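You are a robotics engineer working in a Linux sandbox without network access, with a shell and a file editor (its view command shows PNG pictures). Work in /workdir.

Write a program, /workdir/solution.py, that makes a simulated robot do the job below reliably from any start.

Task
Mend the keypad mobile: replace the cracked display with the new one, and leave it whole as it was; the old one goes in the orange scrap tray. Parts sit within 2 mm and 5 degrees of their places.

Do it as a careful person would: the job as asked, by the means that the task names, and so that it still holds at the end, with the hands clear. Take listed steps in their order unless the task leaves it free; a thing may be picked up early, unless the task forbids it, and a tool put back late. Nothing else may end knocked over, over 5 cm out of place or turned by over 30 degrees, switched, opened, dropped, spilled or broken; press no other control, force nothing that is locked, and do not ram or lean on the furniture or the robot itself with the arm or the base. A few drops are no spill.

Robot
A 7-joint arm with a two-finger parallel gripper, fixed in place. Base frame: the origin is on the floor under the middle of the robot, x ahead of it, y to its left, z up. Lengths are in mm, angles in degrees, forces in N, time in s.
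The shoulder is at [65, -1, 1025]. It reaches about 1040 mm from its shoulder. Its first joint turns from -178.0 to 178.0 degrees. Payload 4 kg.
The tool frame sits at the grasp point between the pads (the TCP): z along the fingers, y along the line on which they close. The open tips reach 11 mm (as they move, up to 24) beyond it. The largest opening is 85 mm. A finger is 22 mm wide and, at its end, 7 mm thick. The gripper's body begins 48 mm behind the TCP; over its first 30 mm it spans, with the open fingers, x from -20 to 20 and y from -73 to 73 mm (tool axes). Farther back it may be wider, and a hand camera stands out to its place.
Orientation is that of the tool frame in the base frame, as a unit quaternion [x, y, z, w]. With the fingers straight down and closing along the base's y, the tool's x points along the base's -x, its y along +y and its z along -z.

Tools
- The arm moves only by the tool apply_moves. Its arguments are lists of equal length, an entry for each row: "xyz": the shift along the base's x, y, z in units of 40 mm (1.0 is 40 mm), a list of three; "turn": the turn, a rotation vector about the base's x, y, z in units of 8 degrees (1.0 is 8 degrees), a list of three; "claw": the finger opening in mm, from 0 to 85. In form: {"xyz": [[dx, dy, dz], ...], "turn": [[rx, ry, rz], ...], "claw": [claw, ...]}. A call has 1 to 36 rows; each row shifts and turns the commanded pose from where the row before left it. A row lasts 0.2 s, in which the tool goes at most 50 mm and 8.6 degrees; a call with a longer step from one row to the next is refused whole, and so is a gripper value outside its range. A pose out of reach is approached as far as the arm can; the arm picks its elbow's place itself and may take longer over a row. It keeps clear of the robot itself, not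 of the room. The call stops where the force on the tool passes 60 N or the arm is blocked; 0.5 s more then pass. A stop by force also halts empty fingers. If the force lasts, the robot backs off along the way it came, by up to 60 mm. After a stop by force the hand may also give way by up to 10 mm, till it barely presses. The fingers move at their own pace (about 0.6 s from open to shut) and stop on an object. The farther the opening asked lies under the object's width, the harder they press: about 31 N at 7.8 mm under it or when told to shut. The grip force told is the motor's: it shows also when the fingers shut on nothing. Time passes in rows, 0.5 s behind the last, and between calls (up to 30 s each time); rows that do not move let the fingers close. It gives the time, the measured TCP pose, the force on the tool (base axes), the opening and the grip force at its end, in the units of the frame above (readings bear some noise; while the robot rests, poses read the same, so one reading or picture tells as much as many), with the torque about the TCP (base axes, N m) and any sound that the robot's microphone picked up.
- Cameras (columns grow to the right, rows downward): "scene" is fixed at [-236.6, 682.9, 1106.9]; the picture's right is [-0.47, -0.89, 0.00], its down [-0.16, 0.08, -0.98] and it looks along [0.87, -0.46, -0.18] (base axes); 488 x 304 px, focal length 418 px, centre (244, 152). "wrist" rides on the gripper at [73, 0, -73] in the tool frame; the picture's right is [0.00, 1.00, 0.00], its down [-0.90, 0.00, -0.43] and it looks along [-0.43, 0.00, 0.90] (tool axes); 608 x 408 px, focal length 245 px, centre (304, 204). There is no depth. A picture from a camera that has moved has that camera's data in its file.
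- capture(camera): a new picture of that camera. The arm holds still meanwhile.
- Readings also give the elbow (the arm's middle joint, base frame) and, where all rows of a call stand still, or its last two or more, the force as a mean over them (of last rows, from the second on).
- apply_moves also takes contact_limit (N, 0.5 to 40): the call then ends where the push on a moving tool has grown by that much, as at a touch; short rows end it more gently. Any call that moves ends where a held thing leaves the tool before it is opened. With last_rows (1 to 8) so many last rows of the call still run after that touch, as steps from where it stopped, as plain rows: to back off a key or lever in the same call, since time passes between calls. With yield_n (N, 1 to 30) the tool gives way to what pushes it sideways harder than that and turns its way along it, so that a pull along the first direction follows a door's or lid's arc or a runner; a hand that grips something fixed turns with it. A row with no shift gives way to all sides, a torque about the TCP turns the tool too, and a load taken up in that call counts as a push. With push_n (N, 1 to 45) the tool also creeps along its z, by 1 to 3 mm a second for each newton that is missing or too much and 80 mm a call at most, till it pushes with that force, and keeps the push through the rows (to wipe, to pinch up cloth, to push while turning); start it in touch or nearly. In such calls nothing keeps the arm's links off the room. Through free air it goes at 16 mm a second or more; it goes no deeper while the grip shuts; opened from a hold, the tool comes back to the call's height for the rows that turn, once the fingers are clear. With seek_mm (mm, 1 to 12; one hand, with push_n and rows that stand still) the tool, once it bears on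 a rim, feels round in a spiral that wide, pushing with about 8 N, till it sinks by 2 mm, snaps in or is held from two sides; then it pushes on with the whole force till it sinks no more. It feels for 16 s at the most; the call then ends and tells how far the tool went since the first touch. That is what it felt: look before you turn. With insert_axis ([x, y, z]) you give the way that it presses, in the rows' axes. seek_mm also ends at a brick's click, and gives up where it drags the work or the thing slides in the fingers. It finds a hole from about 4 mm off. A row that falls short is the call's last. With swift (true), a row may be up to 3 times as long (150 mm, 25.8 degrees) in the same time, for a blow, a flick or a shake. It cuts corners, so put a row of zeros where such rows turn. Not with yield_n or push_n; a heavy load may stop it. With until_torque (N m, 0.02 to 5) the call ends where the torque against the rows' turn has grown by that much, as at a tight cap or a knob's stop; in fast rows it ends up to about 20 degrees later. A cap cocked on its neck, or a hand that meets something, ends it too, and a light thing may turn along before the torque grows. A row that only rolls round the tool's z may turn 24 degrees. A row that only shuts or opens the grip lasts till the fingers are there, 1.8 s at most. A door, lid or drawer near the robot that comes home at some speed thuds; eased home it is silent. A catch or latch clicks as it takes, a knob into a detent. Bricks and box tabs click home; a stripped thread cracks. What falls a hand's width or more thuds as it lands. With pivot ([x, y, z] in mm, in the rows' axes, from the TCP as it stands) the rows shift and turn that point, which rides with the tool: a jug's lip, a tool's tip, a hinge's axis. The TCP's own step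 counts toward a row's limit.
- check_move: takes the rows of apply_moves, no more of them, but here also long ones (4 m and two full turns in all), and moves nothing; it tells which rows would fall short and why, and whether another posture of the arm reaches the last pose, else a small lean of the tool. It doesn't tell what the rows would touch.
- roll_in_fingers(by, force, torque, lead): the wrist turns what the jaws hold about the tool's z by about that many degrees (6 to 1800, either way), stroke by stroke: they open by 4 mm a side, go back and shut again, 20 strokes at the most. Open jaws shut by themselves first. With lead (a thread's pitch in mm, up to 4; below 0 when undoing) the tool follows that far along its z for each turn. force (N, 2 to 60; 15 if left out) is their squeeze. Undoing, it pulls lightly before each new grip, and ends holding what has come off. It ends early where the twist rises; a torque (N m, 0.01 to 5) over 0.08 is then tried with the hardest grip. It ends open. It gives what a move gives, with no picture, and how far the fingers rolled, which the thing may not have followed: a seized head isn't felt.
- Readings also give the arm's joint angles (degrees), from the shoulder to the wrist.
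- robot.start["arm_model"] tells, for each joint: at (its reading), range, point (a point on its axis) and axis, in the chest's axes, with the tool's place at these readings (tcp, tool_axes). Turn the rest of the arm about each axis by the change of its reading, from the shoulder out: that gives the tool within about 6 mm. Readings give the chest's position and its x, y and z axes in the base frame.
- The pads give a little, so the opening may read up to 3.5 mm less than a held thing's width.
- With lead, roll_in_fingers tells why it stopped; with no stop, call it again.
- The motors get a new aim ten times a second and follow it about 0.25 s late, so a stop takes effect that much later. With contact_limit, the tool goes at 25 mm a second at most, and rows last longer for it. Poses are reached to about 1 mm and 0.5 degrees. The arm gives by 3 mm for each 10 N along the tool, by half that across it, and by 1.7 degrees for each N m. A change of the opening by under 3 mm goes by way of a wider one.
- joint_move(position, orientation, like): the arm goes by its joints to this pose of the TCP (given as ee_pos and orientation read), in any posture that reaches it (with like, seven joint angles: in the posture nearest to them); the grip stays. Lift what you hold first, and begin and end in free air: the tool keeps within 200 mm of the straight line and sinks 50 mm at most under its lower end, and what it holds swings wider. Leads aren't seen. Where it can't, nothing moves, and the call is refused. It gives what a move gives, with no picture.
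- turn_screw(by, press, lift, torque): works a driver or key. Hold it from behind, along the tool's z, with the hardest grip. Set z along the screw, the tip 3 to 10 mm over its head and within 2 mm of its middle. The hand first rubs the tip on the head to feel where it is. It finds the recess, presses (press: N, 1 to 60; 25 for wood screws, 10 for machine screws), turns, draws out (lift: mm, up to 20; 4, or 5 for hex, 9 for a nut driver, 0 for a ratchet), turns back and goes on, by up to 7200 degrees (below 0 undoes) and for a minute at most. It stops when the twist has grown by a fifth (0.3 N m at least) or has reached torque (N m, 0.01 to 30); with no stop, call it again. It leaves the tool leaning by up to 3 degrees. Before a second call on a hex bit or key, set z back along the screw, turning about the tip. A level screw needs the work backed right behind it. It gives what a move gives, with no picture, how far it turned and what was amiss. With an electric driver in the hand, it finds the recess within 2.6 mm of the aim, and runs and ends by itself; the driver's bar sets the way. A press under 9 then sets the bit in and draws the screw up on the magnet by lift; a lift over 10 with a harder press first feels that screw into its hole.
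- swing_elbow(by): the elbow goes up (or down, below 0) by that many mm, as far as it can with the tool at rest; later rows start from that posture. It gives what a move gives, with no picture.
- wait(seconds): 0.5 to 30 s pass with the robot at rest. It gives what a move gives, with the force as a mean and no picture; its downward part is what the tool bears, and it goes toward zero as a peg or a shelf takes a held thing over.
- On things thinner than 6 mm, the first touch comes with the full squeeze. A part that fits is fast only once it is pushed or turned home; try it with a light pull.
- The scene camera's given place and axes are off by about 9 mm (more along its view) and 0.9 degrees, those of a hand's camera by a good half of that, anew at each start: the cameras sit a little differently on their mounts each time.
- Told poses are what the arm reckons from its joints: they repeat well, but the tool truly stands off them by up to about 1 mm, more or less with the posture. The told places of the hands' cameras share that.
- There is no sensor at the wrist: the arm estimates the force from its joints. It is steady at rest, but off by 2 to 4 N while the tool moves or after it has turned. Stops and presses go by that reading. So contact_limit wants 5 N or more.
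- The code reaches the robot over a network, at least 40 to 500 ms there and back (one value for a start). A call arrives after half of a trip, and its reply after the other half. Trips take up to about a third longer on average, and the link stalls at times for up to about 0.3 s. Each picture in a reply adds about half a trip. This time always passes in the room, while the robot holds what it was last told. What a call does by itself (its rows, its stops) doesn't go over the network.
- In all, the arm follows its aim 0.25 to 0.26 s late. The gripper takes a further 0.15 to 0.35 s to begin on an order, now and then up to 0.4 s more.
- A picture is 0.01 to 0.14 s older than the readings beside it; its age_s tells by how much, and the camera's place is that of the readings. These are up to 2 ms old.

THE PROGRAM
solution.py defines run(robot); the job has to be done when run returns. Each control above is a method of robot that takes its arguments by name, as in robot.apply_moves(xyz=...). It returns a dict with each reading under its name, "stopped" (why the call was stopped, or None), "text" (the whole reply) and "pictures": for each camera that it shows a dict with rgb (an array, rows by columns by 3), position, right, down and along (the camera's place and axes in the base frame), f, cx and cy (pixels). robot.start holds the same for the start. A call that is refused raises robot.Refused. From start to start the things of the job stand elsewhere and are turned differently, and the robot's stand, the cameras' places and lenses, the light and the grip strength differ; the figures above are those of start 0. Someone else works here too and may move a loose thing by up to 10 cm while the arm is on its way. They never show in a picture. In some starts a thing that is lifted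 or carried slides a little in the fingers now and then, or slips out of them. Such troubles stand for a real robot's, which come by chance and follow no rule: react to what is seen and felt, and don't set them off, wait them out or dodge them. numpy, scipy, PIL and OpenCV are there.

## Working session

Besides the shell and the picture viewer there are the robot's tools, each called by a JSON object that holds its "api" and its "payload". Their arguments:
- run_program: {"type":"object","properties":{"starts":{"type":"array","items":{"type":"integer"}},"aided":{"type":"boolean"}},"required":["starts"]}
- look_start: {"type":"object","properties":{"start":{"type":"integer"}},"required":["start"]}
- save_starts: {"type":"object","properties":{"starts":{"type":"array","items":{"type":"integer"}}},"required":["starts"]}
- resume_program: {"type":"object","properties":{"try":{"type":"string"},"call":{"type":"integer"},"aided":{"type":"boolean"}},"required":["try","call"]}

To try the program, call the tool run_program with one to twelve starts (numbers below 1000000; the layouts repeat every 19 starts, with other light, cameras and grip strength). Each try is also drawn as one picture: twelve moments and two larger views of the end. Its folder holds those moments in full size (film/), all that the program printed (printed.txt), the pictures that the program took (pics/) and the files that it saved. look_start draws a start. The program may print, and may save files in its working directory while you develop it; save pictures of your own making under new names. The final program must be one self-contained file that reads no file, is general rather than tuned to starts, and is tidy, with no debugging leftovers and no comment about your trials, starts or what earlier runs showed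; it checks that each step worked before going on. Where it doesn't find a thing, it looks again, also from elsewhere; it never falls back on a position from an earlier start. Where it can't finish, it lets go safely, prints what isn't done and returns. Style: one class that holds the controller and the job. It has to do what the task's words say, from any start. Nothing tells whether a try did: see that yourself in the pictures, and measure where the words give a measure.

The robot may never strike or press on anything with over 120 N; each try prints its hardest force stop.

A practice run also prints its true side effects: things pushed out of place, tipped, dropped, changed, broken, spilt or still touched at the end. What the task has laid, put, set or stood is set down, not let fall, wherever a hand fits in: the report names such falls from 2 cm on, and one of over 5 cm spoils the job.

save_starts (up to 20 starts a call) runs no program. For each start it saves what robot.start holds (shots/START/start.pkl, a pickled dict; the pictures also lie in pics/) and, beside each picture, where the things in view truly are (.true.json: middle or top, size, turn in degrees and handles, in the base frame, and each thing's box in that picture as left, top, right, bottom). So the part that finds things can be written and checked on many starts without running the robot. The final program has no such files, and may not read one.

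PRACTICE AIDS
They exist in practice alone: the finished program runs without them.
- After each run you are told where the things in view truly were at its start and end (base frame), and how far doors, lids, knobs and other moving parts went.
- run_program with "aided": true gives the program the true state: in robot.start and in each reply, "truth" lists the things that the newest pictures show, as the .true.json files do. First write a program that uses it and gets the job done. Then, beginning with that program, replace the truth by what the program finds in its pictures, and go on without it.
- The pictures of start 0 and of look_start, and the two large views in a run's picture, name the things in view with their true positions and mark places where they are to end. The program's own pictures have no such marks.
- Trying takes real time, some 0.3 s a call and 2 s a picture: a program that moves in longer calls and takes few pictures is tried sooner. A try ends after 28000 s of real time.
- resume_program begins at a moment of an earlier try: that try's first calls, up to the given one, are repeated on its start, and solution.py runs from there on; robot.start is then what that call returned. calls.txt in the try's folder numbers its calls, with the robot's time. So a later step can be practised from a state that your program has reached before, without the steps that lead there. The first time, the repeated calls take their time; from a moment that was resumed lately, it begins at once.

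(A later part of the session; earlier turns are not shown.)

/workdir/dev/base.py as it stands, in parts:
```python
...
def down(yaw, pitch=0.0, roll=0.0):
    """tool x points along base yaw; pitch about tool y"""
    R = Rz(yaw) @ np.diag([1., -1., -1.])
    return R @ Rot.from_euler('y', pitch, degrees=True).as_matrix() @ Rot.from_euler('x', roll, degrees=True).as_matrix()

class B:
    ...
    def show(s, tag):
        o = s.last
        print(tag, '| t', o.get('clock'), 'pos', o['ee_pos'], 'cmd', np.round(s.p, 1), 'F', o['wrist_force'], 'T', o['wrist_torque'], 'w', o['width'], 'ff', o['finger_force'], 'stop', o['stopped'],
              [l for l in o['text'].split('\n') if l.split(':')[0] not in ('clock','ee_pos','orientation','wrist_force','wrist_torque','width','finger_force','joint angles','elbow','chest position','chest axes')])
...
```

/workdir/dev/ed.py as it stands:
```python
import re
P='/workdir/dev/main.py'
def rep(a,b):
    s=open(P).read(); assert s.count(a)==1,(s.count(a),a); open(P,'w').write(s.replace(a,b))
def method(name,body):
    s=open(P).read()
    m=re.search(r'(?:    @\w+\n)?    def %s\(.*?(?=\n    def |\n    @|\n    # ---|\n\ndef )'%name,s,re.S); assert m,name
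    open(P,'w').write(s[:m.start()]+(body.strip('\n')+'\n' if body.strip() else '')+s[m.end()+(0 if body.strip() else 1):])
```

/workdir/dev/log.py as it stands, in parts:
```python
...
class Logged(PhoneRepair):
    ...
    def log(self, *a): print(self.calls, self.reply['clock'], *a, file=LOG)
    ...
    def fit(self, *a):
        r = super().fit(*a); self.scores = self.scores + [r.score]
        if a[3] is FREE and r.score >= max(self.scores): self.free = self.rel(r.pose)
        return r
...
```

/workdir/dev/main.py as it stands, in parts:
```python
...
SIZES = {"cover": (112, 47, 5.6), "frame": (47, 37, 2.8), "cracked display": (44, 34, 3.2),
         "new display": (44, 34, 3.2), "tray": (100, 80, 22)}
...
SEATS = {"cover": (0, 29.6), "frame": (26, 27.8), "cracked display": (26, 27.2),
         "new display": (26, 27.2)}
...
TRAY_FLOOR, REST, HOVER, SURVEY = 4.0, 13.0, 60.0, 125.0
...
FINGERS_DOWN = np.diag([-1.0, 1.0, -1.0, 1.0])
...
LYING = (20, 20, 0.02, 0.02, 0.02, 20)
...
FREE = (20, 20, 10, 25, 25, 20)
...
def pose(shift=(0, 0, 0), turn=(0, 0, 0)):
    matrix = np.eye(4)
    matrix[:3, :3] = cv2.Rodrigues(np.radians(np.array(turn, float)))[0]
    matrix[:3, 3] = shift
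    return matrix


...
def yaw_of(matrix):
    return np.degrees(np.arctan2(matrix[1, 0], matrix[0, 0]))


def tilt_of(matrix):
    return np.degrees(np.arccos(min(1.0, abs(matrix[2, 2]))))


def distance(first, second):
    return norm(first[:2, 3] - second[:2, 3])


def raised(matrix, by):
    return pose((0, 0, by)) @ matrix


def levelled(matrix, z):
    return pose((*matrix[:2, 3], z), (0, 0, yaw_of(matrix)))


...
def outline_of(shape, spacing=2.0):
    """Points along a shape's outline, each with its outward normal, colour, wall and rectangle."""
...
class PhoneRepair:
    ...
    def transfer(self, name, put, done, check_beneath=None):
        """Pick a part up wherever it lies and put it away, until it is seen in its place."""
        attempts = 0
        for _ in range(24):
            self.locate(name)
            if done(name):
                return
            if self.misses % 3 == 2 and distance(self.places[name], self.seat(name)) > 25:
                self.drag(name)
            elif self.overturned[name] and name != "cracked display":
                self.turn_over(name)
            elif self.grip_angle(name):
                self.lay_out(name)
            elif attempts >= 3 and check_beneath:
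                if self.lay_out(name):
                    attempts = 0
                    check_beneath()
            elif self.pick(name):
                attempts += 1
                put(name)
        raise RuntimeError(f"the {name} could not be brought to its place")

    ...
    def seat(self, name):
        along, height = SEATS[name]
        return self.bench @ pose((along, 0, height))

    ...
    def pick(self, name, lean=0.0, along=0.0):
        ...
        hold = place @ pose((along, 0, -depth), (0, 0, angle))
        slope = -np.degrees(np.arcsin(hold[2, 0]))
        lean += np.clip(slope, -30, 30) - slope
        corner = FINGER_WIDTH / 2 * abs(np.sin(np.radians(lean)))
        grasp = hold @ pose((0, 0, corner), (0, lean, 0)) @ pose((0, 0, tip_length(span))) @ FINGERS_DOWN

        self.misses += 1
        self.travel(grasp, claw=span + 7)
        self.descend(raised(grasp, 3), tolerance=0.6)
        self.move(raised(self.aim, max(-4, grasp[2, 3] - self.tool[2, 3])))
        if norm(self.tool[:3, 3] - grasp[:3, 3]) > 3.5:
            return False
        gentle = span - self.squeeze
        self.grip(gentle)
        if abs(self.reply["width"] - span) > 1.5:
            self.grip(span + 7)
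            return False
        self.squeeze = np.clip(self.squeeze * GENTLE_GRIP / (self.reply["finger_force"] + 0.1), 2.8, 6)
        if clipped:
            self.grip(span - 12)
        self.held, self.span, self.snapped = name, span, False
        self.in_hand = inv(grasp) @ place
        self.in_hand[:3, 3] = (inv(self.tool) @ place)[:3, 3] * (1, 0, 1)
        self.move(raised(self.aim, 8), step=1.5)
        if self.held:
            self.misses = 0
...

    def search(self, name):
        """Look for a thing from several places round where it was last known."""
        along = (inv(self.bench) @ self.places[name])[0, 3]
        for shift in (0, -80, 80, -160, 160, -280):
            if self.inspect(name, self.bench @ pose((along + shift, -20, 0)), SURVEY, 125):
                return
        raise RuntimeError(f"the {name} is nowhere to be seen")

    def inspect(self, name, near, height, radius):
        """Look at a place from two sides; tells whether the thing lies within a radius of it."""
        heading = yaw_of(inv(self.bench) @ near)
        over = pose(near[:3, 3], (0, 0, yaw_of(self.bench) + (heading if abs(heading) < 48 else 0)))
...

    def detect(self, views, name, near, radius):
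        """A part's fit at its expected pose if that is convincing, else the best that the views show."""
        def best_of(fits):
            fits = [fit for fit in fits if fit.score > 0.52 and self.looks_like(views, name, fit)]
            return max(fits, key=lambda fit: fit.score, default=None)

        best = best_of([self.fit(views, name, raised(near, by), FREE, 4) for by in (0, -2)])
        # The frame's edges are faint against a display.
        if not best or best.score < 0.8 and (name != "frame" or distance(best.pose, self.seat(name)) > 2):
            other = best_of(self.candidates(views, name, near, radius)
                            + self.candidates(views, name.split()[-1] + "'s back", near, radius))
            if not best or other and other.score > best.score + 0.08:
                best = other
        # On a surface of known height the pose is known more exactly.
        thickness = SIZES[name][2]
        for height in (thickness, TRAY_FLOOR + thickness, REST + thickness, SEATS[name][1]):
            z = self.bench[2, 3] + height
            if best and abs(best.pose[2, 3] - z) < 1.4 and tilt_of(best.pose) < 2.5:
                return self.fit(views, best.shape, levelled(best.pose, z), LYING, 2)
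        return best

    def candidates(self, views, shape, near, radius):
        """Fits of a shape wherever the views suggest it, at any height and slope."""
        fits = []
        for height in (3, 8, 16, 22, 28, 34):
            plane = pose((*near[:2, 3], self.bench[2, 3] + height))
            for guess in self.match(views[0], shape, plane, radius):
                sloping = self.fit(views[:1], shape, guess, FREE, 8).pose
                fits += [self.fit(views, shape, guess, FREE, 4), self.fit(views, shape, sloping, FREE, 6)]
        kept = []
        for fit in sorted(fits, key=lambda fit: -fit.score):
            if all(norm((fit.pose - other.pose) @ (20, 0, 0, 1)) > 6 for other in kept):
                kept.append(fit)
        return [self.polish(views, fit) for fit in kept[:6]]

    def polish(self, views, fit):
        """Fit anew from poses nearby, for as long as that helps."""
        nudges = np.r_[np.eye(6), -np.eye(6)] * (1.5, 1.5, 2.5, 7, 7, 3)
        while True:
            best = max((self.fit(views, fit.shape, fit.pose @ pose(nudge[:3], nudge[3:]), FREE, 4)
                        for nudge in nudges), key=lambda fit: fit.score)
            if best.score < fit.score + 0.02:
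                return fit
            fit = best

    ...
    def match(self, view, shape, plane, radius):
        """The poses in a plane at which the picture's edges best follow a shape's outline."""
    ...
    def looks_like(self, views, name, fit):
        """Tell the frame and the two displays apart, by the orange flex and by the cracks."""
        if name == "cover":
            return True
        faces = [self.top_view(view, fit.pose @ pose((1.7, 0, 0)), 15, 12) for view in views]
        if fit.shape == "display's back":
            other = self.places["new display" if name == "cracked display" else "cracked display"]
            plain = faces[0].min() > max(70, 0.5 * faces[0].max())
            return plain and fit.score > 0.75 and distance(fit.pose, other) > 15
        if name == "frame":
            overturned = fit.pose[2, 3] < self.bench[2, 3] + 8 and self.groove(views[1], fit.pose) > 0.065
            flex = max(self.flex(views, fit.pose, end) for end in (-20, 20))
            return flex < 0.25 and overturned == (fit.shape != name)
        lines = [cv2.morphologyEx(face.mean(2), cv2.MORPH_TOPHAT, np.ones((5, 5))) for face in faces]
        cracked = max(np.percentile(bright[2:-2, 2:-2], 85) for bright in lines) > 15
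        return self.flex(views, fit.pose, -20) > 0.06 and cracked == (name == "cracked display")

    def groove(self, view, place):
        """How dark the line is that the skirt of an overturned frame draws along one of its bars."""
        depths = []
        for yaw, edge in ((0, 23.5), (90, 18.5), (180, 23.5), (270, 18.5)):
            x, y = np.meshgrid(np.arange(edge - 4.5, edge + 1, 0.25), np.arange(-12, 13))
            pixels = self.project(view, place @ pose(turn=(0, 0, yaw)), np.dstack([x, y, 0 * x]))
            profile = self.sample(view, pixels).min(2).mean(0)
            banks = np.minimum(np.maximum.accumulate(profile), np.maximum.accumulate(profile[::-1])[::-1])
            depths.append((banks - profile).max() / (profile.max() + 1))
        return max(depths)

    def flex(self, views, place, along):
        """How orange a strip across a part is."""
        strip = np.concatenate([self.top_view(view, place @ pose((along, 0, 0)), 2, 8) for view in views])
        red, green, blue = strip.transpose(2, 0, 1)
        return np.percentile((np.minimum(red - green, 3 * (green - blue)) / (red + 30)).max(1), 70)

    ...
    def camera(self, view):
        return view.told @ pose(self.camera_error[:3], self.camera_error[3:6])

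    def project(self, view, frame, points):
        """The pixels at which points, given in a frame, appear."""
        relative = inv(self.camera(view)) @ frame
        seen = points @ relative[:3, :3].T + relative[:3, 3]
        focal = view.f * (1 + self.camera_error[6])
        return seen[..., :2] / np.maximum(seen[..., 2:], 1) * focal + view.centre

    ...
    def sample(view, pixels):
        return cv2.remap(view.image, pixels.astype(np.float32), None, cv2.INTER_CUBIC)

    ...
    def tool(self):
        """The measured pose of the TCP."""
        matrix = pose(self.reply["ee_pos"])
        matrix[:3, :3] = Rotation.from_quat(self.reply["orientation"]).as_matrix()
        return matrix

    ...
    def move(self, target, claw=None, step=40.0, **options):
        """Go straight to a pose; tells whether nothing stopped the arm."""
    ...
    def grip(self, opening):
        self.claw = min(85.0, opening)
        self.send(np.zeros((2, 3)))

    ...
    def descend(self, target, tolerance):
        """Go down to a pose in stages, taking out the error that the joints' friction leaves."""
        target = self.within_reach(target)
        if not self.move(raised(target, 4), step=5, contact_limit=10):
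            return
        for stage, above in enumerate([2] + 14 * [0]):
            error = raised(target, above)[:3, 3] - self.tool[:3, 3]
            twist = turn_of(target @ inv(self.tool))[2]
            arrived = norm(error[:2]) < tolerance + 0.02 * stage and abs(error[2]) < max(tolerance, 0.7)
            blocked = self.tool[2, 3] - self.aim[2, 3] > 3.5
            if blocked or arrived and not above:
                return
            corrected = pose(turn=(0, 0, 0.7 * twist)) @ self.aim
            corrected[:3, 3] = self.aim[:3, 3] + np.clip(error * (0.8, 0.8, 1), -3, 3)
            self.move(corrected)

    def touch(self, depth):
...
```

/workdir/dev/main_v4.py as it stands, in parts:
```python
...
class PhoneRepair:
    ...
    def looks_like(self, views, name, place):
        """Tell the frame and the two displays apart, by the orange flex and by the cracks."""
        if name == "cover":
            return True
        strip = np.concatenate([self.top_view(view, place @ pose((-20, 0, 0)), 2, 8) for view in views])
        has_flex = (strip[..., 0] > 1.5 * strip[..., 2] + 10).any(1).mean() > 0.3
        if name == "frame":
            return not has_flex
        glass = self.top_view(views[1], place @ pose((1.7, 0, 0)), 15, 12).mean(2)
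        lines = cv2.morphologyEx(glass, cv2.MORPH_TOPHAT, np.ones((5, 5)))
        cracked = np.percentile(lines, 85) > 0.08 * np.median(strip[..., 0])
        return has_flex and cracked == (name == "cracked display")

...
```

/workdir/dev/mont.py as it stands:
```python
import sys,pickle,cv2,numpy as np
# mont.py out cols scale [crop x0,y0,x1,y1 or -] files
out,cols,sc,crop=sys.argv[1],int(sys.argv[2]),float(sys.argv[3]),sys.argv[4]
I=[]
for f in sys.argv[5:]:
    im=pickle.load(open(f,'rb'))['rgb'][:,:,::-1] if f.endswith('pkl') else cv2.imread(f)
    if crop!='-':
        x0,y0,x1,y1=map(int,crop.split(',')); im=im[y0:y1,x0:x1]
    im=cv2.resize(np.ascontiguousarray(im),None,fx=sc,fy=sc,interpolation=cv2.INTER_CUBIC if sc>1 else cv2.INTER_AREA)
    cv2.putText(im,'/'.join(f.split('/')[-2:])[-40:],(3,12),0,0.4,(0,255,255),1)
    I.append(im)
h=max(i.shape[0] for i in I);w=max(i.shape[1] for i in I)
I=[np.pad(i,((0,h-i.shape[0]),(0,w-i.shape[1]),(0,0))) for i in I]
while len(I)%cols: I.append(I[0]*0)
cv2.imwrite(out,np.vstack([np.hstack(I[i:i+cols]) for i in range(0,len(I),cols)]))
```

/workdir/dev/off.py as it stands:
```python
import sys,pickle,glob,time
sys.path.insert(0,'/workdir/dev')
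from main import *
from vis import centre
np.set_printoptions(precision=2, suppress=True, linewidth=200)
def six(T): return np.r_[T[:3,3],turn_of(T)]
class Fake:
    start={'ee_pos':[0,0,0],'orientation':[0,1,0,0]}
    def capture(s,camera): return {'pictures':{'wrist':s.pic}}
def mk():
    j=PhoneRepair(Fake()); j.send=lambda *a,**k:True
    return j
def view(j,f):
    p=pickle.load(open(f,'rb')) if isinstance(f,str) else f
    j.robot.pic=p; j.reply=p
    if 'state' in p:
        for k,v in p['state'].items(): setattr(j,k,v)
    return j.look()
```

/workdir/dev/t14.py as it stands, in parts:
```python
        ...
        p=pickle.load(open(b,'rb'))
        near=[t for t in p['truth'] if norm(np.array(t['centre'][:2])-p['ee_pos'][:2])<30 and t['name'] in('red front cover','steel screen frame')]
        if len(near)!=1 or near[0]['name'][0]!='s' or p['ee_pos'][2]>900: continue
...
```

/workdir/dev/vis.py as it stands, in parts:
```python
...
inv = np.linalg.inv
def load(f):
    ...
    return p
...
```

```bash
cd /workdir/dev; sed -i "s/if norm(np.array(t\['centre'\]\[:2\])-p/if 'centre' in t and norm(np.array(t['centre'][:2])-p/" t14.py; python3 t14.py | sed -E 's/ +/ /g; s/\[ /[/g'; cd ..; python3 dev/mont.py /tmp/m.png 4 1.1 160,0,450,330 runs/017_start5/p_125* runs/017_start5/p_128* runs/017_start5/p_143* runs/017_start5/p_146* runs/017_start6/p_380* runs/017_start6/p_383* runs/017_start3/p_396* runs/017_start3/p_399*
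```

```text
start3/p_399 False 0.69 [28. -0. 25. -1. 2. -1.] [0.79 194.54 0.26 66.75]
start3/p_399 False 0.60 [-8. 8. 2. -0. 2. 180.] [0.29 43.77 0.35 47.97]
start3/p_399 False 0.65 [31. -1. 24. 3. 1. 179.] [0.25 61.41 0.3 75.03]
start3/p_399 False 0.59 [-11. 8. 0. 3. -9. -1.] [0.31 52.82 0.32 43.23]
start3/p_405 False 0.95 [8. 75. -4. -5. 91. 151.] [0.75 87.49 0.73 85.52]
start3/p_405 False 0.69 [29. 1. 28. 3. 1. 179.] [0.29 59.24 0.33 67.06]
start3/p_405 False 0.67 [27. -0. 24. -1. 0. -1.] [0.63 160.1 0.14 36.55]
start3/p_405 False 0.66 [22. -0. 36. -1. 2. -1.] [0.41 59.41 0.23 34.18]
start5/p_128 False 0.72 [-6. -1. 16. -3. -6. 91.] [0.42 41.49 0.3 23.75]
start5/p_128 False 0.67 [-23. 5. 7. 1. 1. 90.] [0.14 24.41 0.53 38.47]
start5/p_128 False 0.65 [-5. -1. 15. 7. -4. -89.] [0.4 39.4 0.32 25.58]
start5/p_128 False 0.65 [-25. 5. 23. -4. 1. 179.] [0.22 40.41 0.49 36.09]
start5/p_128 False 0.68 [-29. -1. 18. 6. 6. 90.] [0.17 24.05 0.48 34.09]
start5/p_134 False 0.76 [35. 0. 21. -1. 1. -179.] [0.32 74.67 0.32 48.84]
start5/p_134 False 0.77 [30. 0. 21. -0. -3. 1.] [0.67 163.13 0.26 38.9 ]
start5/p_134 False 0.64 [-4. -7. 3. -5. 2. 179.] [0.3 39.07 0.31 29.13]
start5/p_134 False 0.67 [30. 0. 23. -3. -7. -0.] [0.32 79.41 0.31 45.4 ]
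start5/p_134 False 0.70 [33. 0. 23. 1. -4. -180.] [0.31 77.14 0.4 60.92]
start5/p_140 False 0.75 [30. -0. 22. 1. -4. 1.] [0.23 55.72 0.28 49.94]
start5/p_140 False 0.65 [-23. 9. 2. -8. -1. -179.] [0.5 60.58 0.48 41.45]
start5/p_140 False 0.63 [-17. 0. 4. -1. -3. 90.] [0.39 45.73 0.29 34.1 ]
start5/p_146 False 0.73 [34. -0. 21. -1. 2. -179.] [0.31 66.91 0.29 46.86]
start5/p_146 False 0.73 [29. -0. 21. 1. -3. 1.] [0.5 111.53 0.24 36.53]
start5/p_146 False 0.64 [27. -4. 8. 6. -3. 90.] [0.19 32.81 0.27 35.54]
start5/p_146 False 0.62 [27. 2. 9. 5. 6. -89.] [0.29 45.43 0.32 37.42]
start5/p_146 False 0.64 [-20. 8. 1. 1. 25. -178.] [0.46 49.34 0.51 43.84]
start5/p_152 False 0.80 [35. -0. 21. -1. 1. -179.] [0.29 63.38 0.32 54.91]
start5/p_152 False 0.80 [30. -0. 22. 0. -1. 1.] [0.51 115.93 0.26 44.76]
start5/p_152 False 0.67 [35. -2. 8. -7. 8. 90.] [0.12 26.8 0.42 39.54]
start5/p_152 False 0.66 [40. 1. 14. 0. 5. 1.] [0.11 23.86 0.26 44.31]
start5/p_152 False 0.66 [-25. 10. 3. -12. 0. -0.] [0.4 47.53 0.45 49.74]
start5/p_152 False 0.65 [-25. 10. -0. -0. -12. -180.] [0.39 45.06 0.36 51.53]
start7/p_134 True 0.88 [-23. -8. 33. 9. 6. 6.] [0.54 83.34 0.77 104.4 ]
start7/p_134 False 0.80 [-20. -8. 32. -10. 15. -173.] [0.51 79.92 0.73 102.9 ]
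start7/p_134 False 0.69 [-20. -5. 36. 1. 0. 90.] [0.26 44.84 0.32 46.23]
start7/p_134 False 0.65 [-23. -0. 22. 2. 1. 90.] [0.33 24.7 0.27 20.35]
start7/p_134 True 0.88 [-23. -8. 33. 9. 6. 6.] [0.54 83.34 0.77 104.4 ]
start7/p_134 False 0.70 [-30. -0. 23. -0. -1. 90.] [0.21 29.02 0.37 23.79]
start7/p_140 True 0.91 [-23. -8. 32. 10. 6. 6.] [0.73 126.2 0.76 124.44]
start7/p_140 False 0.90 [34. 1. 16. -0. -3. -0.] [0.69 127.82 0.35 65.53]
start7/p_140 False 0.88 [37. 1. 17. -1. 1. 180.] [0.31 57.47 0.43 86.91]
start7/p_140 False 0.84 [-20. -8. 32. -9. 15. -173.] [0.61 103.91 0.72 118.77]
start7/p_140 False 0.84 [31. 1. 22. -5. -6. -2.] [0.35 66.79 0.48 94.47]
start7/p_140 False 0.88 [37. 1. 17. 0. -1. -180.] [0.32 57.66 0.4 81.72]
start7/p_146 True 0.81 [-23. -8. 33. 9. 6. 6.] [0.48 68.98 0.46 80.84]
start7/p_146 False 0.76 [30. 1. 27. -1. -0. -180.] [0.4 64.94 0.41 74.76]
start7/p_146 False 0.72 [-17. -7. 33. -9. 18. -173.] [0.11 15.6 0.29 56.76]
start7/p_146 False 0.70 [26. 1. 27. 0. 1. 0.] [0.43 71.88 0.41 77.54]
start7/p_146 False 0.69 [22. -0. 21. 3. -1. 90.] [0.22 23.22 0.52 49.65]
start7/p_376 False 0.72 [-19. 3. 9. -1. -1. 90.] [0.35 28.64 0.41 21.22]
start7/p_376 False 0.70 [28. 2. 30. -1. 1. 180.] [0.27 39.21 0.27 49.36]
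start7/p_376 False 0.66 [-19. 3. 9. 1. -1. -90.] [0.29 30.1 0.26 22.97]
start7/p_376 False 0.63 [26. 1. 30. 11. 1. -0.] [0.42 66.04 0.35 60.55]
start7/p_376 False 0.63 [-22. 2. 21. -11. -12. -90.] [0.29 33.18 0.32 28.85]
start7/p_376 False 0.62 [-22. -2. 17. 6. -6. 90.] [0.36 36.56 0.27 19.46]
start6/p_137 True 0.82 [-59. -11. 23. 6. -31. 23.] [0.51 93.4 0.63 78.96]
start6/p_137 False 0.67 [-29. -5. 37. 2. -3. 90.] [0.24 40.17 0.3 46.49]
start6/p_137 False 0.66 [-37. -4. 37. -3. -3. 89.] [0.21 33.84 0.29 43.52]
start6/p_137 False 0.65 [-38. 1. 34. -1. 4. 1.] [0.34 30.69 0.3 21.22]
start6/p_137 False 0.72 [-59. -11. 23. 43. 9. -151.] [0.43 78.59 0.47 53.37]
start6/p_137 False 0.67 [-30. -0. 22. 4. 2. 91.] [0.38 39.25 0.42 34.66]
start6/p_383 False 0.78 [30. -0. 20. 0. -4. -1.] [0.55 122.16 0.24 45.34]
start6/p_383 False 0.70 [25. 2. 30. -0. -1. -1.] [0.4 59.47 0.37 65.19]
start6/p_383 False 0.70 [-27. -1. 3. -0. -0. -90.] [0.57 53.99 0.39 33.09]
start6/p_383 False 0.67 [-21. 9. -0. -1. 26. -178.] [0.48 51.46 0.42 36.07]
start6/p_383 False 0.71 [34. -0. 20. -2. 3. 179.] [0.23 46.85 0.28 54.24]
start6/p_389 False 0.70 [-8. -10. 9. 9. 14. -177.] [0.21 33.38 0.39 24.08]
start6/p_389 False 0.68 [26. -1. 28. 1. -3. -0.] [0.23 42.1 0.28 45.7 ]
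start6/p_389 False 0.67 [-14. -0. 25. 5. 3. -90.] [0.34 31.02 0.28 28.42]
start6/p_389 False 0.66 [-14. -3. 34. -0. -2. 90.] [0.3 39.49 0.39 50.8 ]
start6/p_389 False 0.73 [32. -1. 23. -2. -2. 180.] [0.27 55.35 0.32 55.86]
start6/p_395 False 0.63 [30. 1. 27. 1. 1. 179.] [0.27 51.45 0.47 68.7 ]
start6/p_395 False 0.63 [33. -1. 22. -1. 2. 179.] [0.28 56.82 0.38 65.47]
start6/p_395 False 0.69 [31. -0. 21. -1. -4. -1.] [0.26 53.68 0.27 46.33]
start6/p_395 False 0.61 [-6. 1. 16. 3. -4. -91.] [0.28 50.04 0.37 38.67]
start6/p_395 False 0.56 [-4. -3. 9. 2. 0. 90.] [0.19 38.32 0.28 24.87]
start6/p_395 False 0.56 [-28. -12. 30. 3. 5. 179.] [0.32 48.45 0.3 42.22]
start6/p_405 False 0.66 [29. 1. 27. 1. 0. 179.] [0.25 43.13 0.43 61.77]
start6/p_405 False 0.65 [-10. -11. -5. -0. 1. -0.] [0.46 33.28 0.22 15.68]
start6/p_405 False 0.65 [-12. -10. 0. 2. 0. 0.] [0.43 33.08 0.28 17.81]
start6/p_405 False 0.66 [-20. -10. -1. -4. 6. -1.] [0.37 34.36 0.22 17.31]
start6/p_411 False 0.61 [28. 2. 32. -11. 1. 179.] [0.14 24.4 0.43 77.4 ]
start6/p_411 False 0.65 [27. -0. 22. -0. 0. -1.] [0.73 158.84 0.16 36.79]
start6/p_411 False 0.58 [28. -4. 35. 4. -4. 90.] [0.26 34.31 0.34 49.49]
start6/p_411 False 0.53 [31. 2. 20. 2. -21. -93.] [0.32 35.31 0.3 39.26]
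start7/p_382 False 0.70 [30. 2. 27. -1. -0. -180.] [0.37 52.67 0.41 72.33]
start7/p_382 False 0.67 [-3. 1. 13. 3. -5. -91.] [0.29 29.4 0.23 24.87]
start7/p_382 False 0.66 [34. -0. 20. 10. 0. -179.] [0.31 56.5 0.23 46.8 ]
start7/p_382 False 0.66 [-3. -1. 7. 2. 4. 89.] [0.12 15.21 0.29 33.37]
start7/p_382 False 0.67 [24. 2. 28. -0. 4. -0.] [0.17 23.31 0.3 52.66]
start7/p_388 False 0.71 [30. 2. 27. -1. -0. -180.] [0.35 52.01 0.46 79.18]
start7/p_388 False 0.69 [28. -0. 23. -0. 0. 0.] [0.44 92.55 0.2 41.68]
start7/p_388 False 0.66 [26. 2. 28. -0. -1. 0.] [0.33 47.13 0.35 59.03]
start7/p_388 False 0.64 [-30. 3. 10. 2. 2. 90.] [0.58 39.71 0.33 21.14]
start7/p_388 False 0.63 [21. 3. 34. -1. -1. 0.] [0.22 31.36 0.33 54.42]
start7/p_388 False 0.63 [32. -0. 23. 2. 0. -180.] [0.41 67.06 0.24 48.62]
start7/p_394 False 0.73 [27. 0. 26. -0. 1. 0.] [0.59 129.6 0.48 92.56]
start7/p_394 False 0.70 [23. 1. 34. 0. 1. 0.] [0.41 61.48 0.39 53.33]
start7/p_394 False 0.63 [29. 3. 34. -2. 0. -180.] [0.12 19.24 0.36 64.48]
start7/p_394 False 0.66 [30. 0. 26. -1. -0. -180.] [0.19 41.18 0.31 62.19]
start1/p_131 True 0.82 [-11. -4. 33. 4. 4. 1.] [0.44 112.11 0.76 167.17]
start1/p_131 False 0.71 [-5. -2. 25. 4. -2. 1.] [0.3 75.28 0.2 40.71]
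start1/p_131 False 0.71 [-6. -6. 30. -1. -7. 91.] [0.3 75.13 0.43 89.84]
start1/p_131 False 0.65 [-3. -0. 24. -4. -3. -89.] [0.22 36.88 0.32 61.65]
start1/p_137 True 0.83 [-11. -4. 33. 3. 3. 1.] [0.48 75.88 0.66 156.57]
start1/p_137 False 0.79 [34. -0. 21. 0. -1. 0.] [0.25 60.39 0.47 104.77]
start1/p_137 False 0.73 [41. 1. 15. -2. 1. -179.] [0.15 37.18 0.28 61.74]
start1/p_137 False 0.71 [35. -0. 19. 5. 1. -180.] [0.34 77.6 0.25 54.08]
start1/p_137 False 0.68 [33. -6. 25. 1. -1. 90.] [0.33 81.08 0.25 51.68]
start3/p_130 False 0.73 [-21. -4. 36. 2. 1. 90.] [0.31 56. 0.3 50.08]
start3/p_130 False 0.70 [-28. -1. 17. 5. 5. 90.] [0.13 20.01 0.43 39.97]
start3/p_130 False 0.69 [-12. -6. 27. -1. -2. 90.] [0.33 61.07 0.33 55.06]
start3/p_130 False 0.69 [-21. -1. 22. 11. -10. 89.] [0.4 34.18 0.41 34.63]
start3/p_130 False 0.67 [-30. 2. 31. -5. 2. -179.] [0.32 45.55 0.23 22.67]
start3/p_130 False 0.66 [-35. -3. 33. -6. -2. 88.] [0.15 21.24 0.33 32.28]
104
[[0.17 43.62 0.18 44.74]
 [0.18 46.34 0.18 44.41]
 [0.18 45.98 0.18 45.99]
 [0.18 44.77 0.18 45.84]] 
 [[0.17 43.62 0.18 44.74]
 [0.18 43.26 0.18 45.65]
 [0.18 45.74 0.19 47.6 ]
 [0.18 46.34 0.18 44.41]
 [0.18 43.38 0.18 43.62]
 [0.18 45.98 0.18 45.99]]
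```

View /tmp/m.png

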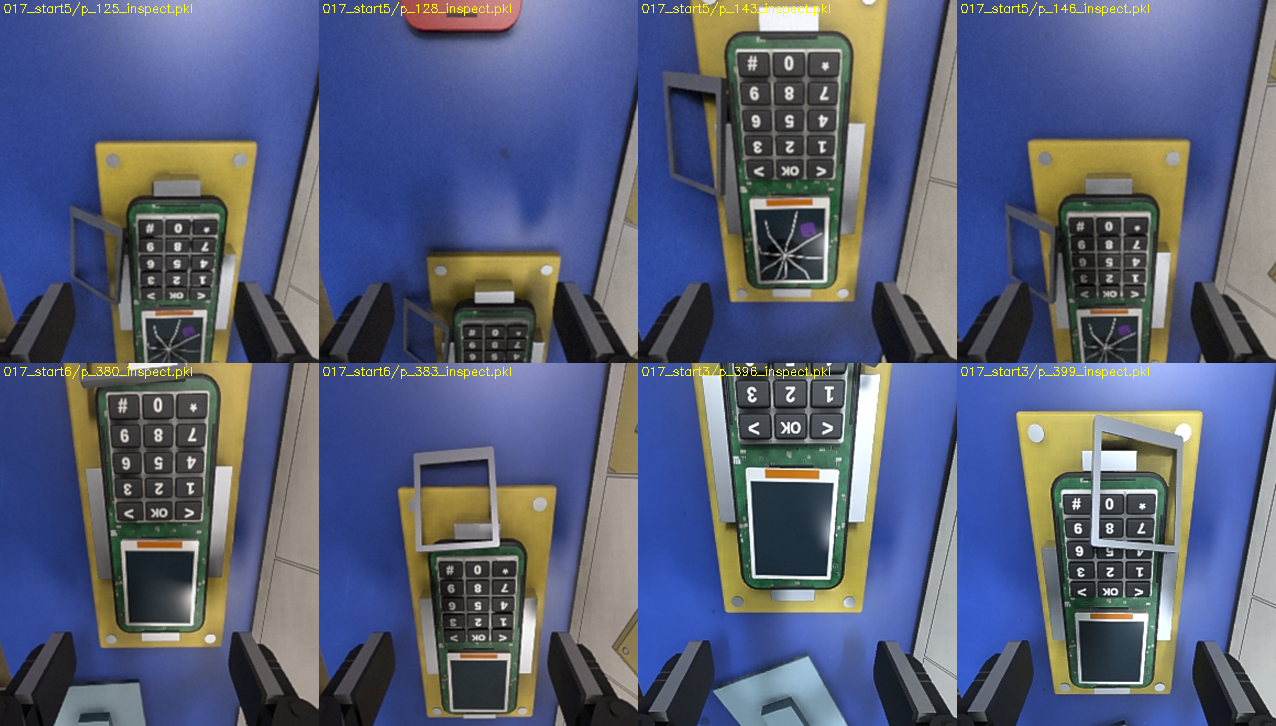

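```bash
cd /workdir/dev; cat > t14.py <<'E'
from off import *
j=mk()
C=sum([pickle.load(open('/tmp/cand_%s.pkl'%k,'rb')) for k in 'ab'],[])
for r in sorted(glob.glob('../runs/01[346]*')):
    fs=sorted(glob.glob(r+'/p_*inspect.pkl'))
    for a,b in zip(fs[::2],fs[1::2]):
        p=pickle.load(open(b,'rb'))
        near=[t for t in p['truth'] if 'centre' in t and norm(np.array(t['centre'][:2])-p['ee_pos'][:2])<(30 if t['name'][0]=='s' else 70) and t['name'] in('red front cover','steel screen frame')]
        if len(near)!=1 or near[0]['name'][0]!='s' or p['ee_pos'][2]>900: continue
        vs=[view(j,a),view(j,p)]; t=near[0]
        if j.held or norm(vs[0].told-vs[1].told)<20: continue
        C.append((a,b,2,j.fit(vs,'frame',pose((*t['centre'][:2],t['centre'][2]+1.2),(0,0,t['yaw'])),FREE,4)))
x=np.linspace(-22,22,12); y=np.linspace(-17.15,17.15,10)
loop=[(a,-17.15,0) for a in x]+[(22.15,b,0) for b in y]+[(a,17.15,0) for a in x[::-1]]+[(a,b,0) for b in y[::-1] for a in (-22.2,-20.5,-18.8)]
P=np.array(loop)[None]
R={0:[],1:[],2:[]}
for a,b,good,f in C:
    vs=[view(j,a),view(j,b)]; o=[]
    rel=inv(j.bench)@f.pose
    if f.score<0.52 or tilt_of(rel)>60 or rel[2,3]<(25 if abs(rel[0,3])<52 and abs(rel[1,3])<20 else 0): continue
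    for v in vs:
        c=j.sample(v,j.project(v,f.pose,P))[0]
        o+=[abs(np.diff(np.log(c+20),axis=0)).max(1).mean()]
    R[int(good)].append((round(np.mean(o),3),round(f.score,2),b[8:-12]))
for k,v in R.items():
    v.sort(); print(k,len(v),'median',v[len(v)//2][0],[(float(a),float(b),c) for a,b,c in (v[:8] if k==0 else v[-6:])])
E
python3 t14.py | sed -E 's/([0-9]\.[0-9]{3})[0-9]+/\1/g'
```

```text
0 42 median 0.282 [(0.082, 0.71, '017_start1/p_131'), (0.135, 0.66, '017_start6/p_389'), (0.160, 0.84, '017_start7/p_140'), (0.165, 0.71, '017_start1/p_131'), (0.171, 0.67, '017_start6/p_137'), (0.175, 0.58, '017_start6/p_411'), (0.177, 0.8, '017_start7/p_134'), (0.194, 0.56, '017_start6/p_395')]
1 7 median 0.041 [(0.034, 0.88, '017_start7/p_134'), (0.034, 0.88, '017_start7/p_134'), (0.041, 0.81, '017_start7/p_146'), (0.046, 0.82, '017_start6/p_137'), (0.048, 0.83, '017_start1/p_137'), (0.052, 0.82, '017_start1/p_131')]
2 91 median 0.04 [(0.050, 0.82, '016_start14/p_182'), (0.052, 0.64, '016_start13/p_211'), (0.052, 0.65, '016_start22/p_180'), (0.054, 0.81, '013_start16/p_193'), (0.054, 0.75, '016_start13/p_221'), (0.076, 0.85, '014_start2/p_147')]
```

```bash
cd /workdir/dev; python3 - <<'E'
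from ed import *
rep('''    def polish(self''','''    def trace(self, view, shape):
        """The poses at which a shape would cover one of the picture's evenly coloured rings."""
        x, y = outline_of(shape).points[:, :2].max(0) - 0.8
        corners = np.array([(x, y, 0), (-x, y, 0), (-x, -y, 0), (x, -y, 0)])
        shades = np.log(cv2.resize(view.image, None, fx=2, fy=2) + 30)
        slope = norm(np.gradient(cv2.GaussianBlur(shades, (0, 0), 1), axis=(0, 1)), axis=(0, 3))
        guesses = []
        for limit in (0.02, 0.035, 0.06, 0.09):
            for contour in cv2.findContours(np.uint8(slope < limit), cv2.RETR_LIST, cv2.CHAIN_APPROX_SIMPLE)[0]:
                hull = cv2.convexHull(contour, clockwise=True)
                quad = cv2.approxPolyDP(hull, 0.04 * cv2.arcLength(hull, True), True)
                if len(quad) != 4 or not 3000 < cv2.contourArea(quad) < 80000:
                    continue
                rays = (quad[:, 0] / 2 - view.centre) / view.f
                for first in range(4):
                    _, turns, shifts, errors = cv2.solvePnPGeneric(
                        corners, np.roll(rays, first, 0), np.eye(3), None, flags=cv2.SOLVEPNP_IPPE)
                    guesses += [self.camera(view) @ pose(shift[:, 0], np.degrees(turn[:, 0]))
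                                for turn, shift, error in zip(turns, shifts, errors) if error * shift[2] < 1.5]
        return [guess for guess in guesses if guess[2, 2] > 0.4 and -20 < guess[2, 3] - self.bench[2, 3] < 50]

    def polish(self''')
rep('''    def groove(self''','''    def roughness(self, view, place):
        """How much the colour changes from point to point round the frame's bars."""
        along, across = np.linspace(-22, 22, 12), np.linspace(-17.15, 17.15, 10)
        loop = ([(x, -17.15, 0) for x in along] + [(22.15, y, 0) for y in across]
                + [(-x, 17.15, 0) for x in along] + [(x, -y, 0) for y in across for x in (-22.2, -20.5, -18.8)])
        colours = self.sample(view, self.project(view, place, np.array([loop])))[0]
        return abs(np.diff(np.log(abs(colours) + 20), axis=0)).max(1).mean()

    def groove(self''')
E
cat > t15.py <<'E'
from off import *
j=mk()
for r in sys.argv[1:]:
    fs=sorted(glob.glob(r+'/p_*inspect.pkl')); seen={}
    for a,b in zip(fs[::2],fs[1::2]):
        pa=pickle.load(open(a,'rb')); p=pickle.load(open(b,'rb'))
        t=[t for t in pa['truth']+p['truth'] if t['name']=='steel screen frame' and 3<t['tilt']<177]
        if not t: continue
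        t=t[0]; key=tuple(np.round(np.array(t['centre'])/10)); seen[key]=seen.get(key,0)+1
        if seen[key]>5: continue
        vs=[view(j,pa),view(j,p)]; t0=time.time(); o=[]
        for v in vs:
            G=j.trace(v,'frame'); F=[j.fit(vs,'frame',j.fit([v],'frame',g,FREE,4).pose,FREE,6) for g in G]
            F=[f for f in F if norm(f.pose[:3,3]-t['centre'])<6]
            f=max(F,key=lambda f:f.score,default=None)
            o.append(f'{len(G)}:'+('-' if f is None else '%.2f tilt %d dy %d r %.2f %.2f'%(f.score,tilt_of(f.pose),yaw_of(f.pose)-t['yaw'],*[j.roughness(v,f.pose) for v in vs])))
        print(b[12:-12],(inv(j.tool@FINGERS_DOWN)@pose(t['centre']))[:3,3].round(),t['tilt'],o,round(time.time()-t0,1))
E
python3 t15.py ../runs/017*
```

```text
start0/p_129 [ 58.   6. -28.] 4 ['12:-', '20:0.80 tilt 3 dy 0 r 0.05 0.02'] 0.6
start0/p_135 [ 38.   1. -28.] 4 ['36:0.69 tilt 12 dy 179 r 0.20 0.20', '30:0.82 tilt 3 dy 0 r 0.06 0.02'] 0.9
start0/p_141 [  1.  -0. -28.] 4 ['32:0.75 tilt 3 dy 0 r 0.04 0.05', '14:0.68 tilt 1 dy 0 r 0.14 0.17'] 0.7
start1/p_131 [ 58.   5. -28.] 5 ['16:-', '38:0.82 tilt 5 dy 0 r 0.08 0.02'] 0.8
start1/p_137 [ 29.  -7. -29.] 5 ['30:-', '40:0.83 tilt 4 dy 0 r 0.07 0.03'] 1.0
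start1/p_143 [ -0.   0. -28.] 5 ['24:0.44 tilt 30 dy 183 r 0.40 0.48', '14:-'] 0.7
start3/p_130 [ 56.   2. -31.] 27 ['32:0.81 tilt 28 dy 0 r 0.07 0.09', '20:-'] 0.8
start3/p_136 [ 14.   0. -31.] 27 ['18:-', '24:0.72 tilt 27 dy 0 r 0.06 0.07'] 0.7
start3/p_142 [ -6.  -0. -31.] 27 ['24:0.81 tilt 26 dy 0 r 0.04 0.07', '24:0.82 tilt 26 dy 0 r 0.04 0.07'] 0.8
start3/p_399 [-67.  10. -35.] 31 ['42:-', '40:0.49 tilt 31 dy 0 r 0.00 0.01'] 1.1
start3/p_405 [-82.  11. -35.] 31 ['30:-', '38:0.40 tilt 31 dy 0 r 0.00 0.02'] 0.9
start3/p_422 [-81.  10. -35.] 31 ['30:-', '32:0.39 tilt 32 dy 0 r 0.00 0.02'] 0.9
start3/p_441 [-80.  10. -34.] 31 ['28:-', '44:0.33 tilt 37 dy 0 r 0.00 0.13'] 1.0
start3/p_458 [-81.  10. -34.] 31 ['22:-', '38:0.40 tilt 31 dy 0 r 0.00 0.02'] 0.8
start5/p_128 [ 58. -31. -48.] 35 ['32:0.76 tilt 35 dy 0 r 0.04 0.05', '14:-'] 0.7
start5/p_134 [ 12. -32. -48.] 35 ['34:0.41 tilt 49 dy -86 r 0.24 0.20', '28:-'] 0.8
start5/p_140 [-19. -42. -48.] 35 ['26:-', '36:0.37 tilt 50 dy 114 r 0.17 0.13'] 0.9
start5/p_146 [ -4. -43. -48.] 35 ['36:0.69 tilt 35 dy 0 r 0.03 0.07', '26:0.39 tilt 50 dy 115 r 0.21 0.12'] 0.9
start5/p_152 [ 17. -41. -48.] 35 ['30:0.38 tilt 51 dy -83 r 0.20 0.17', '28:-'] 0.8
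start6/p_137 [ 45.   2. -38.] 31 ['52:0.82 tilt 31 dy 0 r 0.04 0.05', '40:0.81 tilt 31 dy 0 r 0.04 0.05'] 1.2
start6/p_143 [  1.  -1. -38.] 31 ['54:0.86 tilt 32 dy 0 r 0.03 0.04', '48:0.86 tilt 32 dy 0 r 0.03 0.04'] 1.4
start6/p_383 [-61.  -7. -46.] 32 ['54:-', '42:0.55 tilt 31 dy 0 r 0.07 0.03'] 1.2
start6/p_389 [-53. -21. -46.] 32 ['40:-', '56:0.72 tilt 31 dy 0 r 0.07 0.03'] 1.3
start6/p_395 [-60. -11. -45.] 32 ['38:-', '32:0.58 tilt 31 dy 0 r 0.07 0.03'] 1.0
start6/p_405 [-60. -11. -46.] 32 ['34:-', '50:0.60 tilt 32 dy 0 r 0.06 0.03'] 1.2
start6/p_411 [-104.  -11.  -46.] 32 ['34:-', '30:0.29 tilt 30 dy 0 r 0.00 0.07'] 0.9
start7/p_134 [ 70.   4. -29.] 11 ['28:0.74 tilt 12 dy 0 r 0.09 0.13', '12:-'] 0.6
start7/p_140 [ 70.  13. -93.] 11 ['14:0.91 tilt 11 dy 0 r 0.02 0.04', '22:-'] 0.6
start7/p_146 [  1.   1. -29.] 11 ['36:0.81 tilt 10 dy 0 r 0.04 0.05', '34:0.82 tilt 10 dy 0 r 0.04 0.05'] 1.0
start7/p_376 [-77.  -5. -45.] 33 ['24:-', '50:0.52 tilt 32 dy 0 r 0.00 0.03'] 1.0
start7/p_382 [-53. -19. -45.] 33 ['22:-', '48:0.69 tilt 32 dy 0 r 0.06 0.03'] 1.0
start7/p_388 [-71.  -9. -45.] 33 ['22:-', '40:0.53 tilt 32 dy 0 r 0.00 0.03'] 0.9
start7/p_394 [-104.  -10.  -45.] 33 ['28:-', '46:0.23 tilt 32 dy 180 r 0.00 0.28'] 1.0
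start7/p_411 [-104.  -10.  -46.] 33 ['36:-', '48:-'] 1.2
start7/p_763 [-106.  -13.  -47.] 32 ['40:-', '40:-'] 1.1
start7/p_783 [-105.  -13.  -47.] 32 ['36:-', '38:-'] 1.1
```

```bash
cd /workdir/dev; python3 - <<'E'
from ed import *
method('detect','''
    def detect(self, views, name, near, radius):
        """A part's fit at its expected pose if that is convincing, else the best that the views show."""
        fits = self.ranked(views, name, [self.fit(views, name, raised(near, by), FREE, 4) for by in (0, -2)])
        best = fits[0] if fits else None
        # The frame's edges are always faint against a display.
        if not best or best.score < 0.8 and (name != "frame" or distance(best.pose, self.seat(name)) > 2):
            fits = [fit for shape in (name, name.split()[-1] + "'s back")
                    for fit in self.candidates(views, shape, near, radius)]
            fits = self.ranked(views, name, fits)[:3]
            fits = self.ranked(views, name, fits + [self.polish(views, fit) for fit in fits])
            if fits and (not best or fits[0].score > best.score + 0.08):
                best = fits[0]
        # On a surface of known height the pose is known more exactly.
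        thickness = SIZES[name][2]
        for height in (thickness, TRAY_FLOOR + thickness, REST + thickness, SEATS[name][1]):
            z = self.bench[2, 3] + height
            if best and abs(best.pose[2, 3] - z) < 1.4 and tilt_of(best.pose) < 2.5:
                return self.fit(views, best.shape, levelled(best.pose, z), LYING, 2)
        return best
''')
method('candidates','''
    def candidates(self, views, shape, near, radius):
        """Fits of a shape wherever the views suggest it, at any height and slope."""
        guesses = [(view, guess) for view in views for guess in self.trace(view, shape)]
        for height in (3, 8, 16, 22, 28, 34):
            plane = pose((*near[:2, 3], self.bench[2, 3] + height))
            guesses += [(views[0], guess) for guess in self.match(views[0], shape, plane, radius)]
        for view, guess in guesses:
            yield self.fit(views, shape, guess, FREE, 4)
            yield self.fit(views, shape, self.fit([view], shape, guess, FREE, 6).pose, FREE, 6)

    def ranked(self, views, name, fits):
        """The distinct fits that can be a certain part, the best first."""
        kept = []
        for fit in sorted(fits, key=lambda fit: -fit.score):
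            x, y, z = (inv(self.bench) @ fit.pose)[:3, 3]
            lowest = 25 if abs(x) < 52 and abs(y) < 20 else 0
            if (fit.score > 0.52 and lowest < z < 45 and tilt_of(fit.pose) < 65
                    and all(norm((fit.pose - other.pose) @ (20, 0, 0, 1)) > 4 for other in kept)
                    and self.looks_like(views, name, fit)):
                kept.append(fit)
        return kept
''')
rep('''            flex = max(self.flex(views, fit.pose, end) for end in (-20, 20))
            return flex < 0.25 and overturned == (fit.shape != name)
''','''            smooth = np.mean([self.roughness(view, fit.pose) for view in views]) < 0.11
            return smooth and self.flex(views, fit.pose) < 0.25 and overturned == (fit.shape != name)
''')
rep('self.flex(views, fit.pose, -20)','self.flex(views, fit.pose)')
rep('''    def flex(self, views, place, along):
        """How orange a strip across a part is."""''','''    def flex(self, views, place):
        """How orange a part is where a display has its flex."""''')
rep('place @ pose((along, 0, 0)), 2, 8)','place @ pose((-20, 0, 0)), 2, 8)')
method('search','''
    def search(self, name):
        """Look for a thing from several places round where it was last known, then from lower down."""
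        along = (inv(self.bench) @ self.places[name])[0, 3]
        for height, across in ((SURVEY, -20), (HOVER + 15, -35)):
            for shift in (0, -80, 80, -160, 160, -240):
                lookout = self.bench @ pose((np.clip(along + shift, -320, 380), across, 0))
                if self.inspect(name, lookout, height, int(height)):
                    return
        raise RuntimeError(f"the {name} is nowhere to be seen")
''')
rep('''        self.descend(raised(grasp, 3), tolerance=0.6)
        self.move(raised(self.aim, max(-4, grasp[2, 3] - self.tool[2, 3])))
        if norm(self.tool[:3, 3] - grasp[:3, 3]) > 3.5:
            return False
        gentle = span - self.squeeze
        self.grip(gentle)
        if abs(self.reply["width"] - span) > 1.5:
            self.grip(span + 7)
            return False
''','''        self.descend(raised(grasp, 3), tolerance=0.6)
        gentle = span - self.squeeze
        if norm(self.tool[:3, 3] - grasp[:3, 3]) < 5:
            self.move(raised(self.aim, max(-4, grasp[2, 3] - self.tool[2, 3])))
            self.grip(gentle)
        if abs(self.reply["width"] - span) > 1.5:
            self.grip(max(span + 7, self.reply["width"] + 3))
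            return False
''')
rep('''            self.move(corrected)
''','''            corrected[2, 3] = max(corrected[2, 3], target[2, 3] - 2)
            self.move(corrected)
''')
E
grep -h "descend" ../runs/016*/log.txt | wc -l; grep -hE "DETECT (frame|new display|cracked)" ../runs/017*/log.txt | grep -E "( 2\.8| 27\.[28]| 16\.2| 7\.2),.*0\.0, .*0\.0," | sed -E 's/.*DETECT ([a-z]*).*array\(\[[^,]*,[^,]*, *([^,]*),.*free \[ *[^ ]+ +[^ ]+ +([^ ]+) +([^ ]+) +([^ ]+).*/\1 \2 \3 \4 \5/' | awk '{k=$1" "$2; n[k]++; d=$3-$2; s[k]+=d; q[k]+=d*d} END{for(k in n) print k,n[k],s[k]/n[k],sqrt(q[k]/n[k]-(s[k]/n[k])^2)}'
sed -i 's/for _ in range(24):/for _ in range(16):/' main.py; cd .. && cat dev/main.py dev/log.py dev/x2.py > solution.py
```

```text
463
frame 27.8 72 -2.77917 4.62532
new 27.2 3 0.866667 0.402768
cracked 7.2 5 0.74 0.26533
cracked 27.2 5 0.64 0.162481
frame 2.8 10 2.21 5.01387
new 16.2 11 -1.96364 7.62952
```

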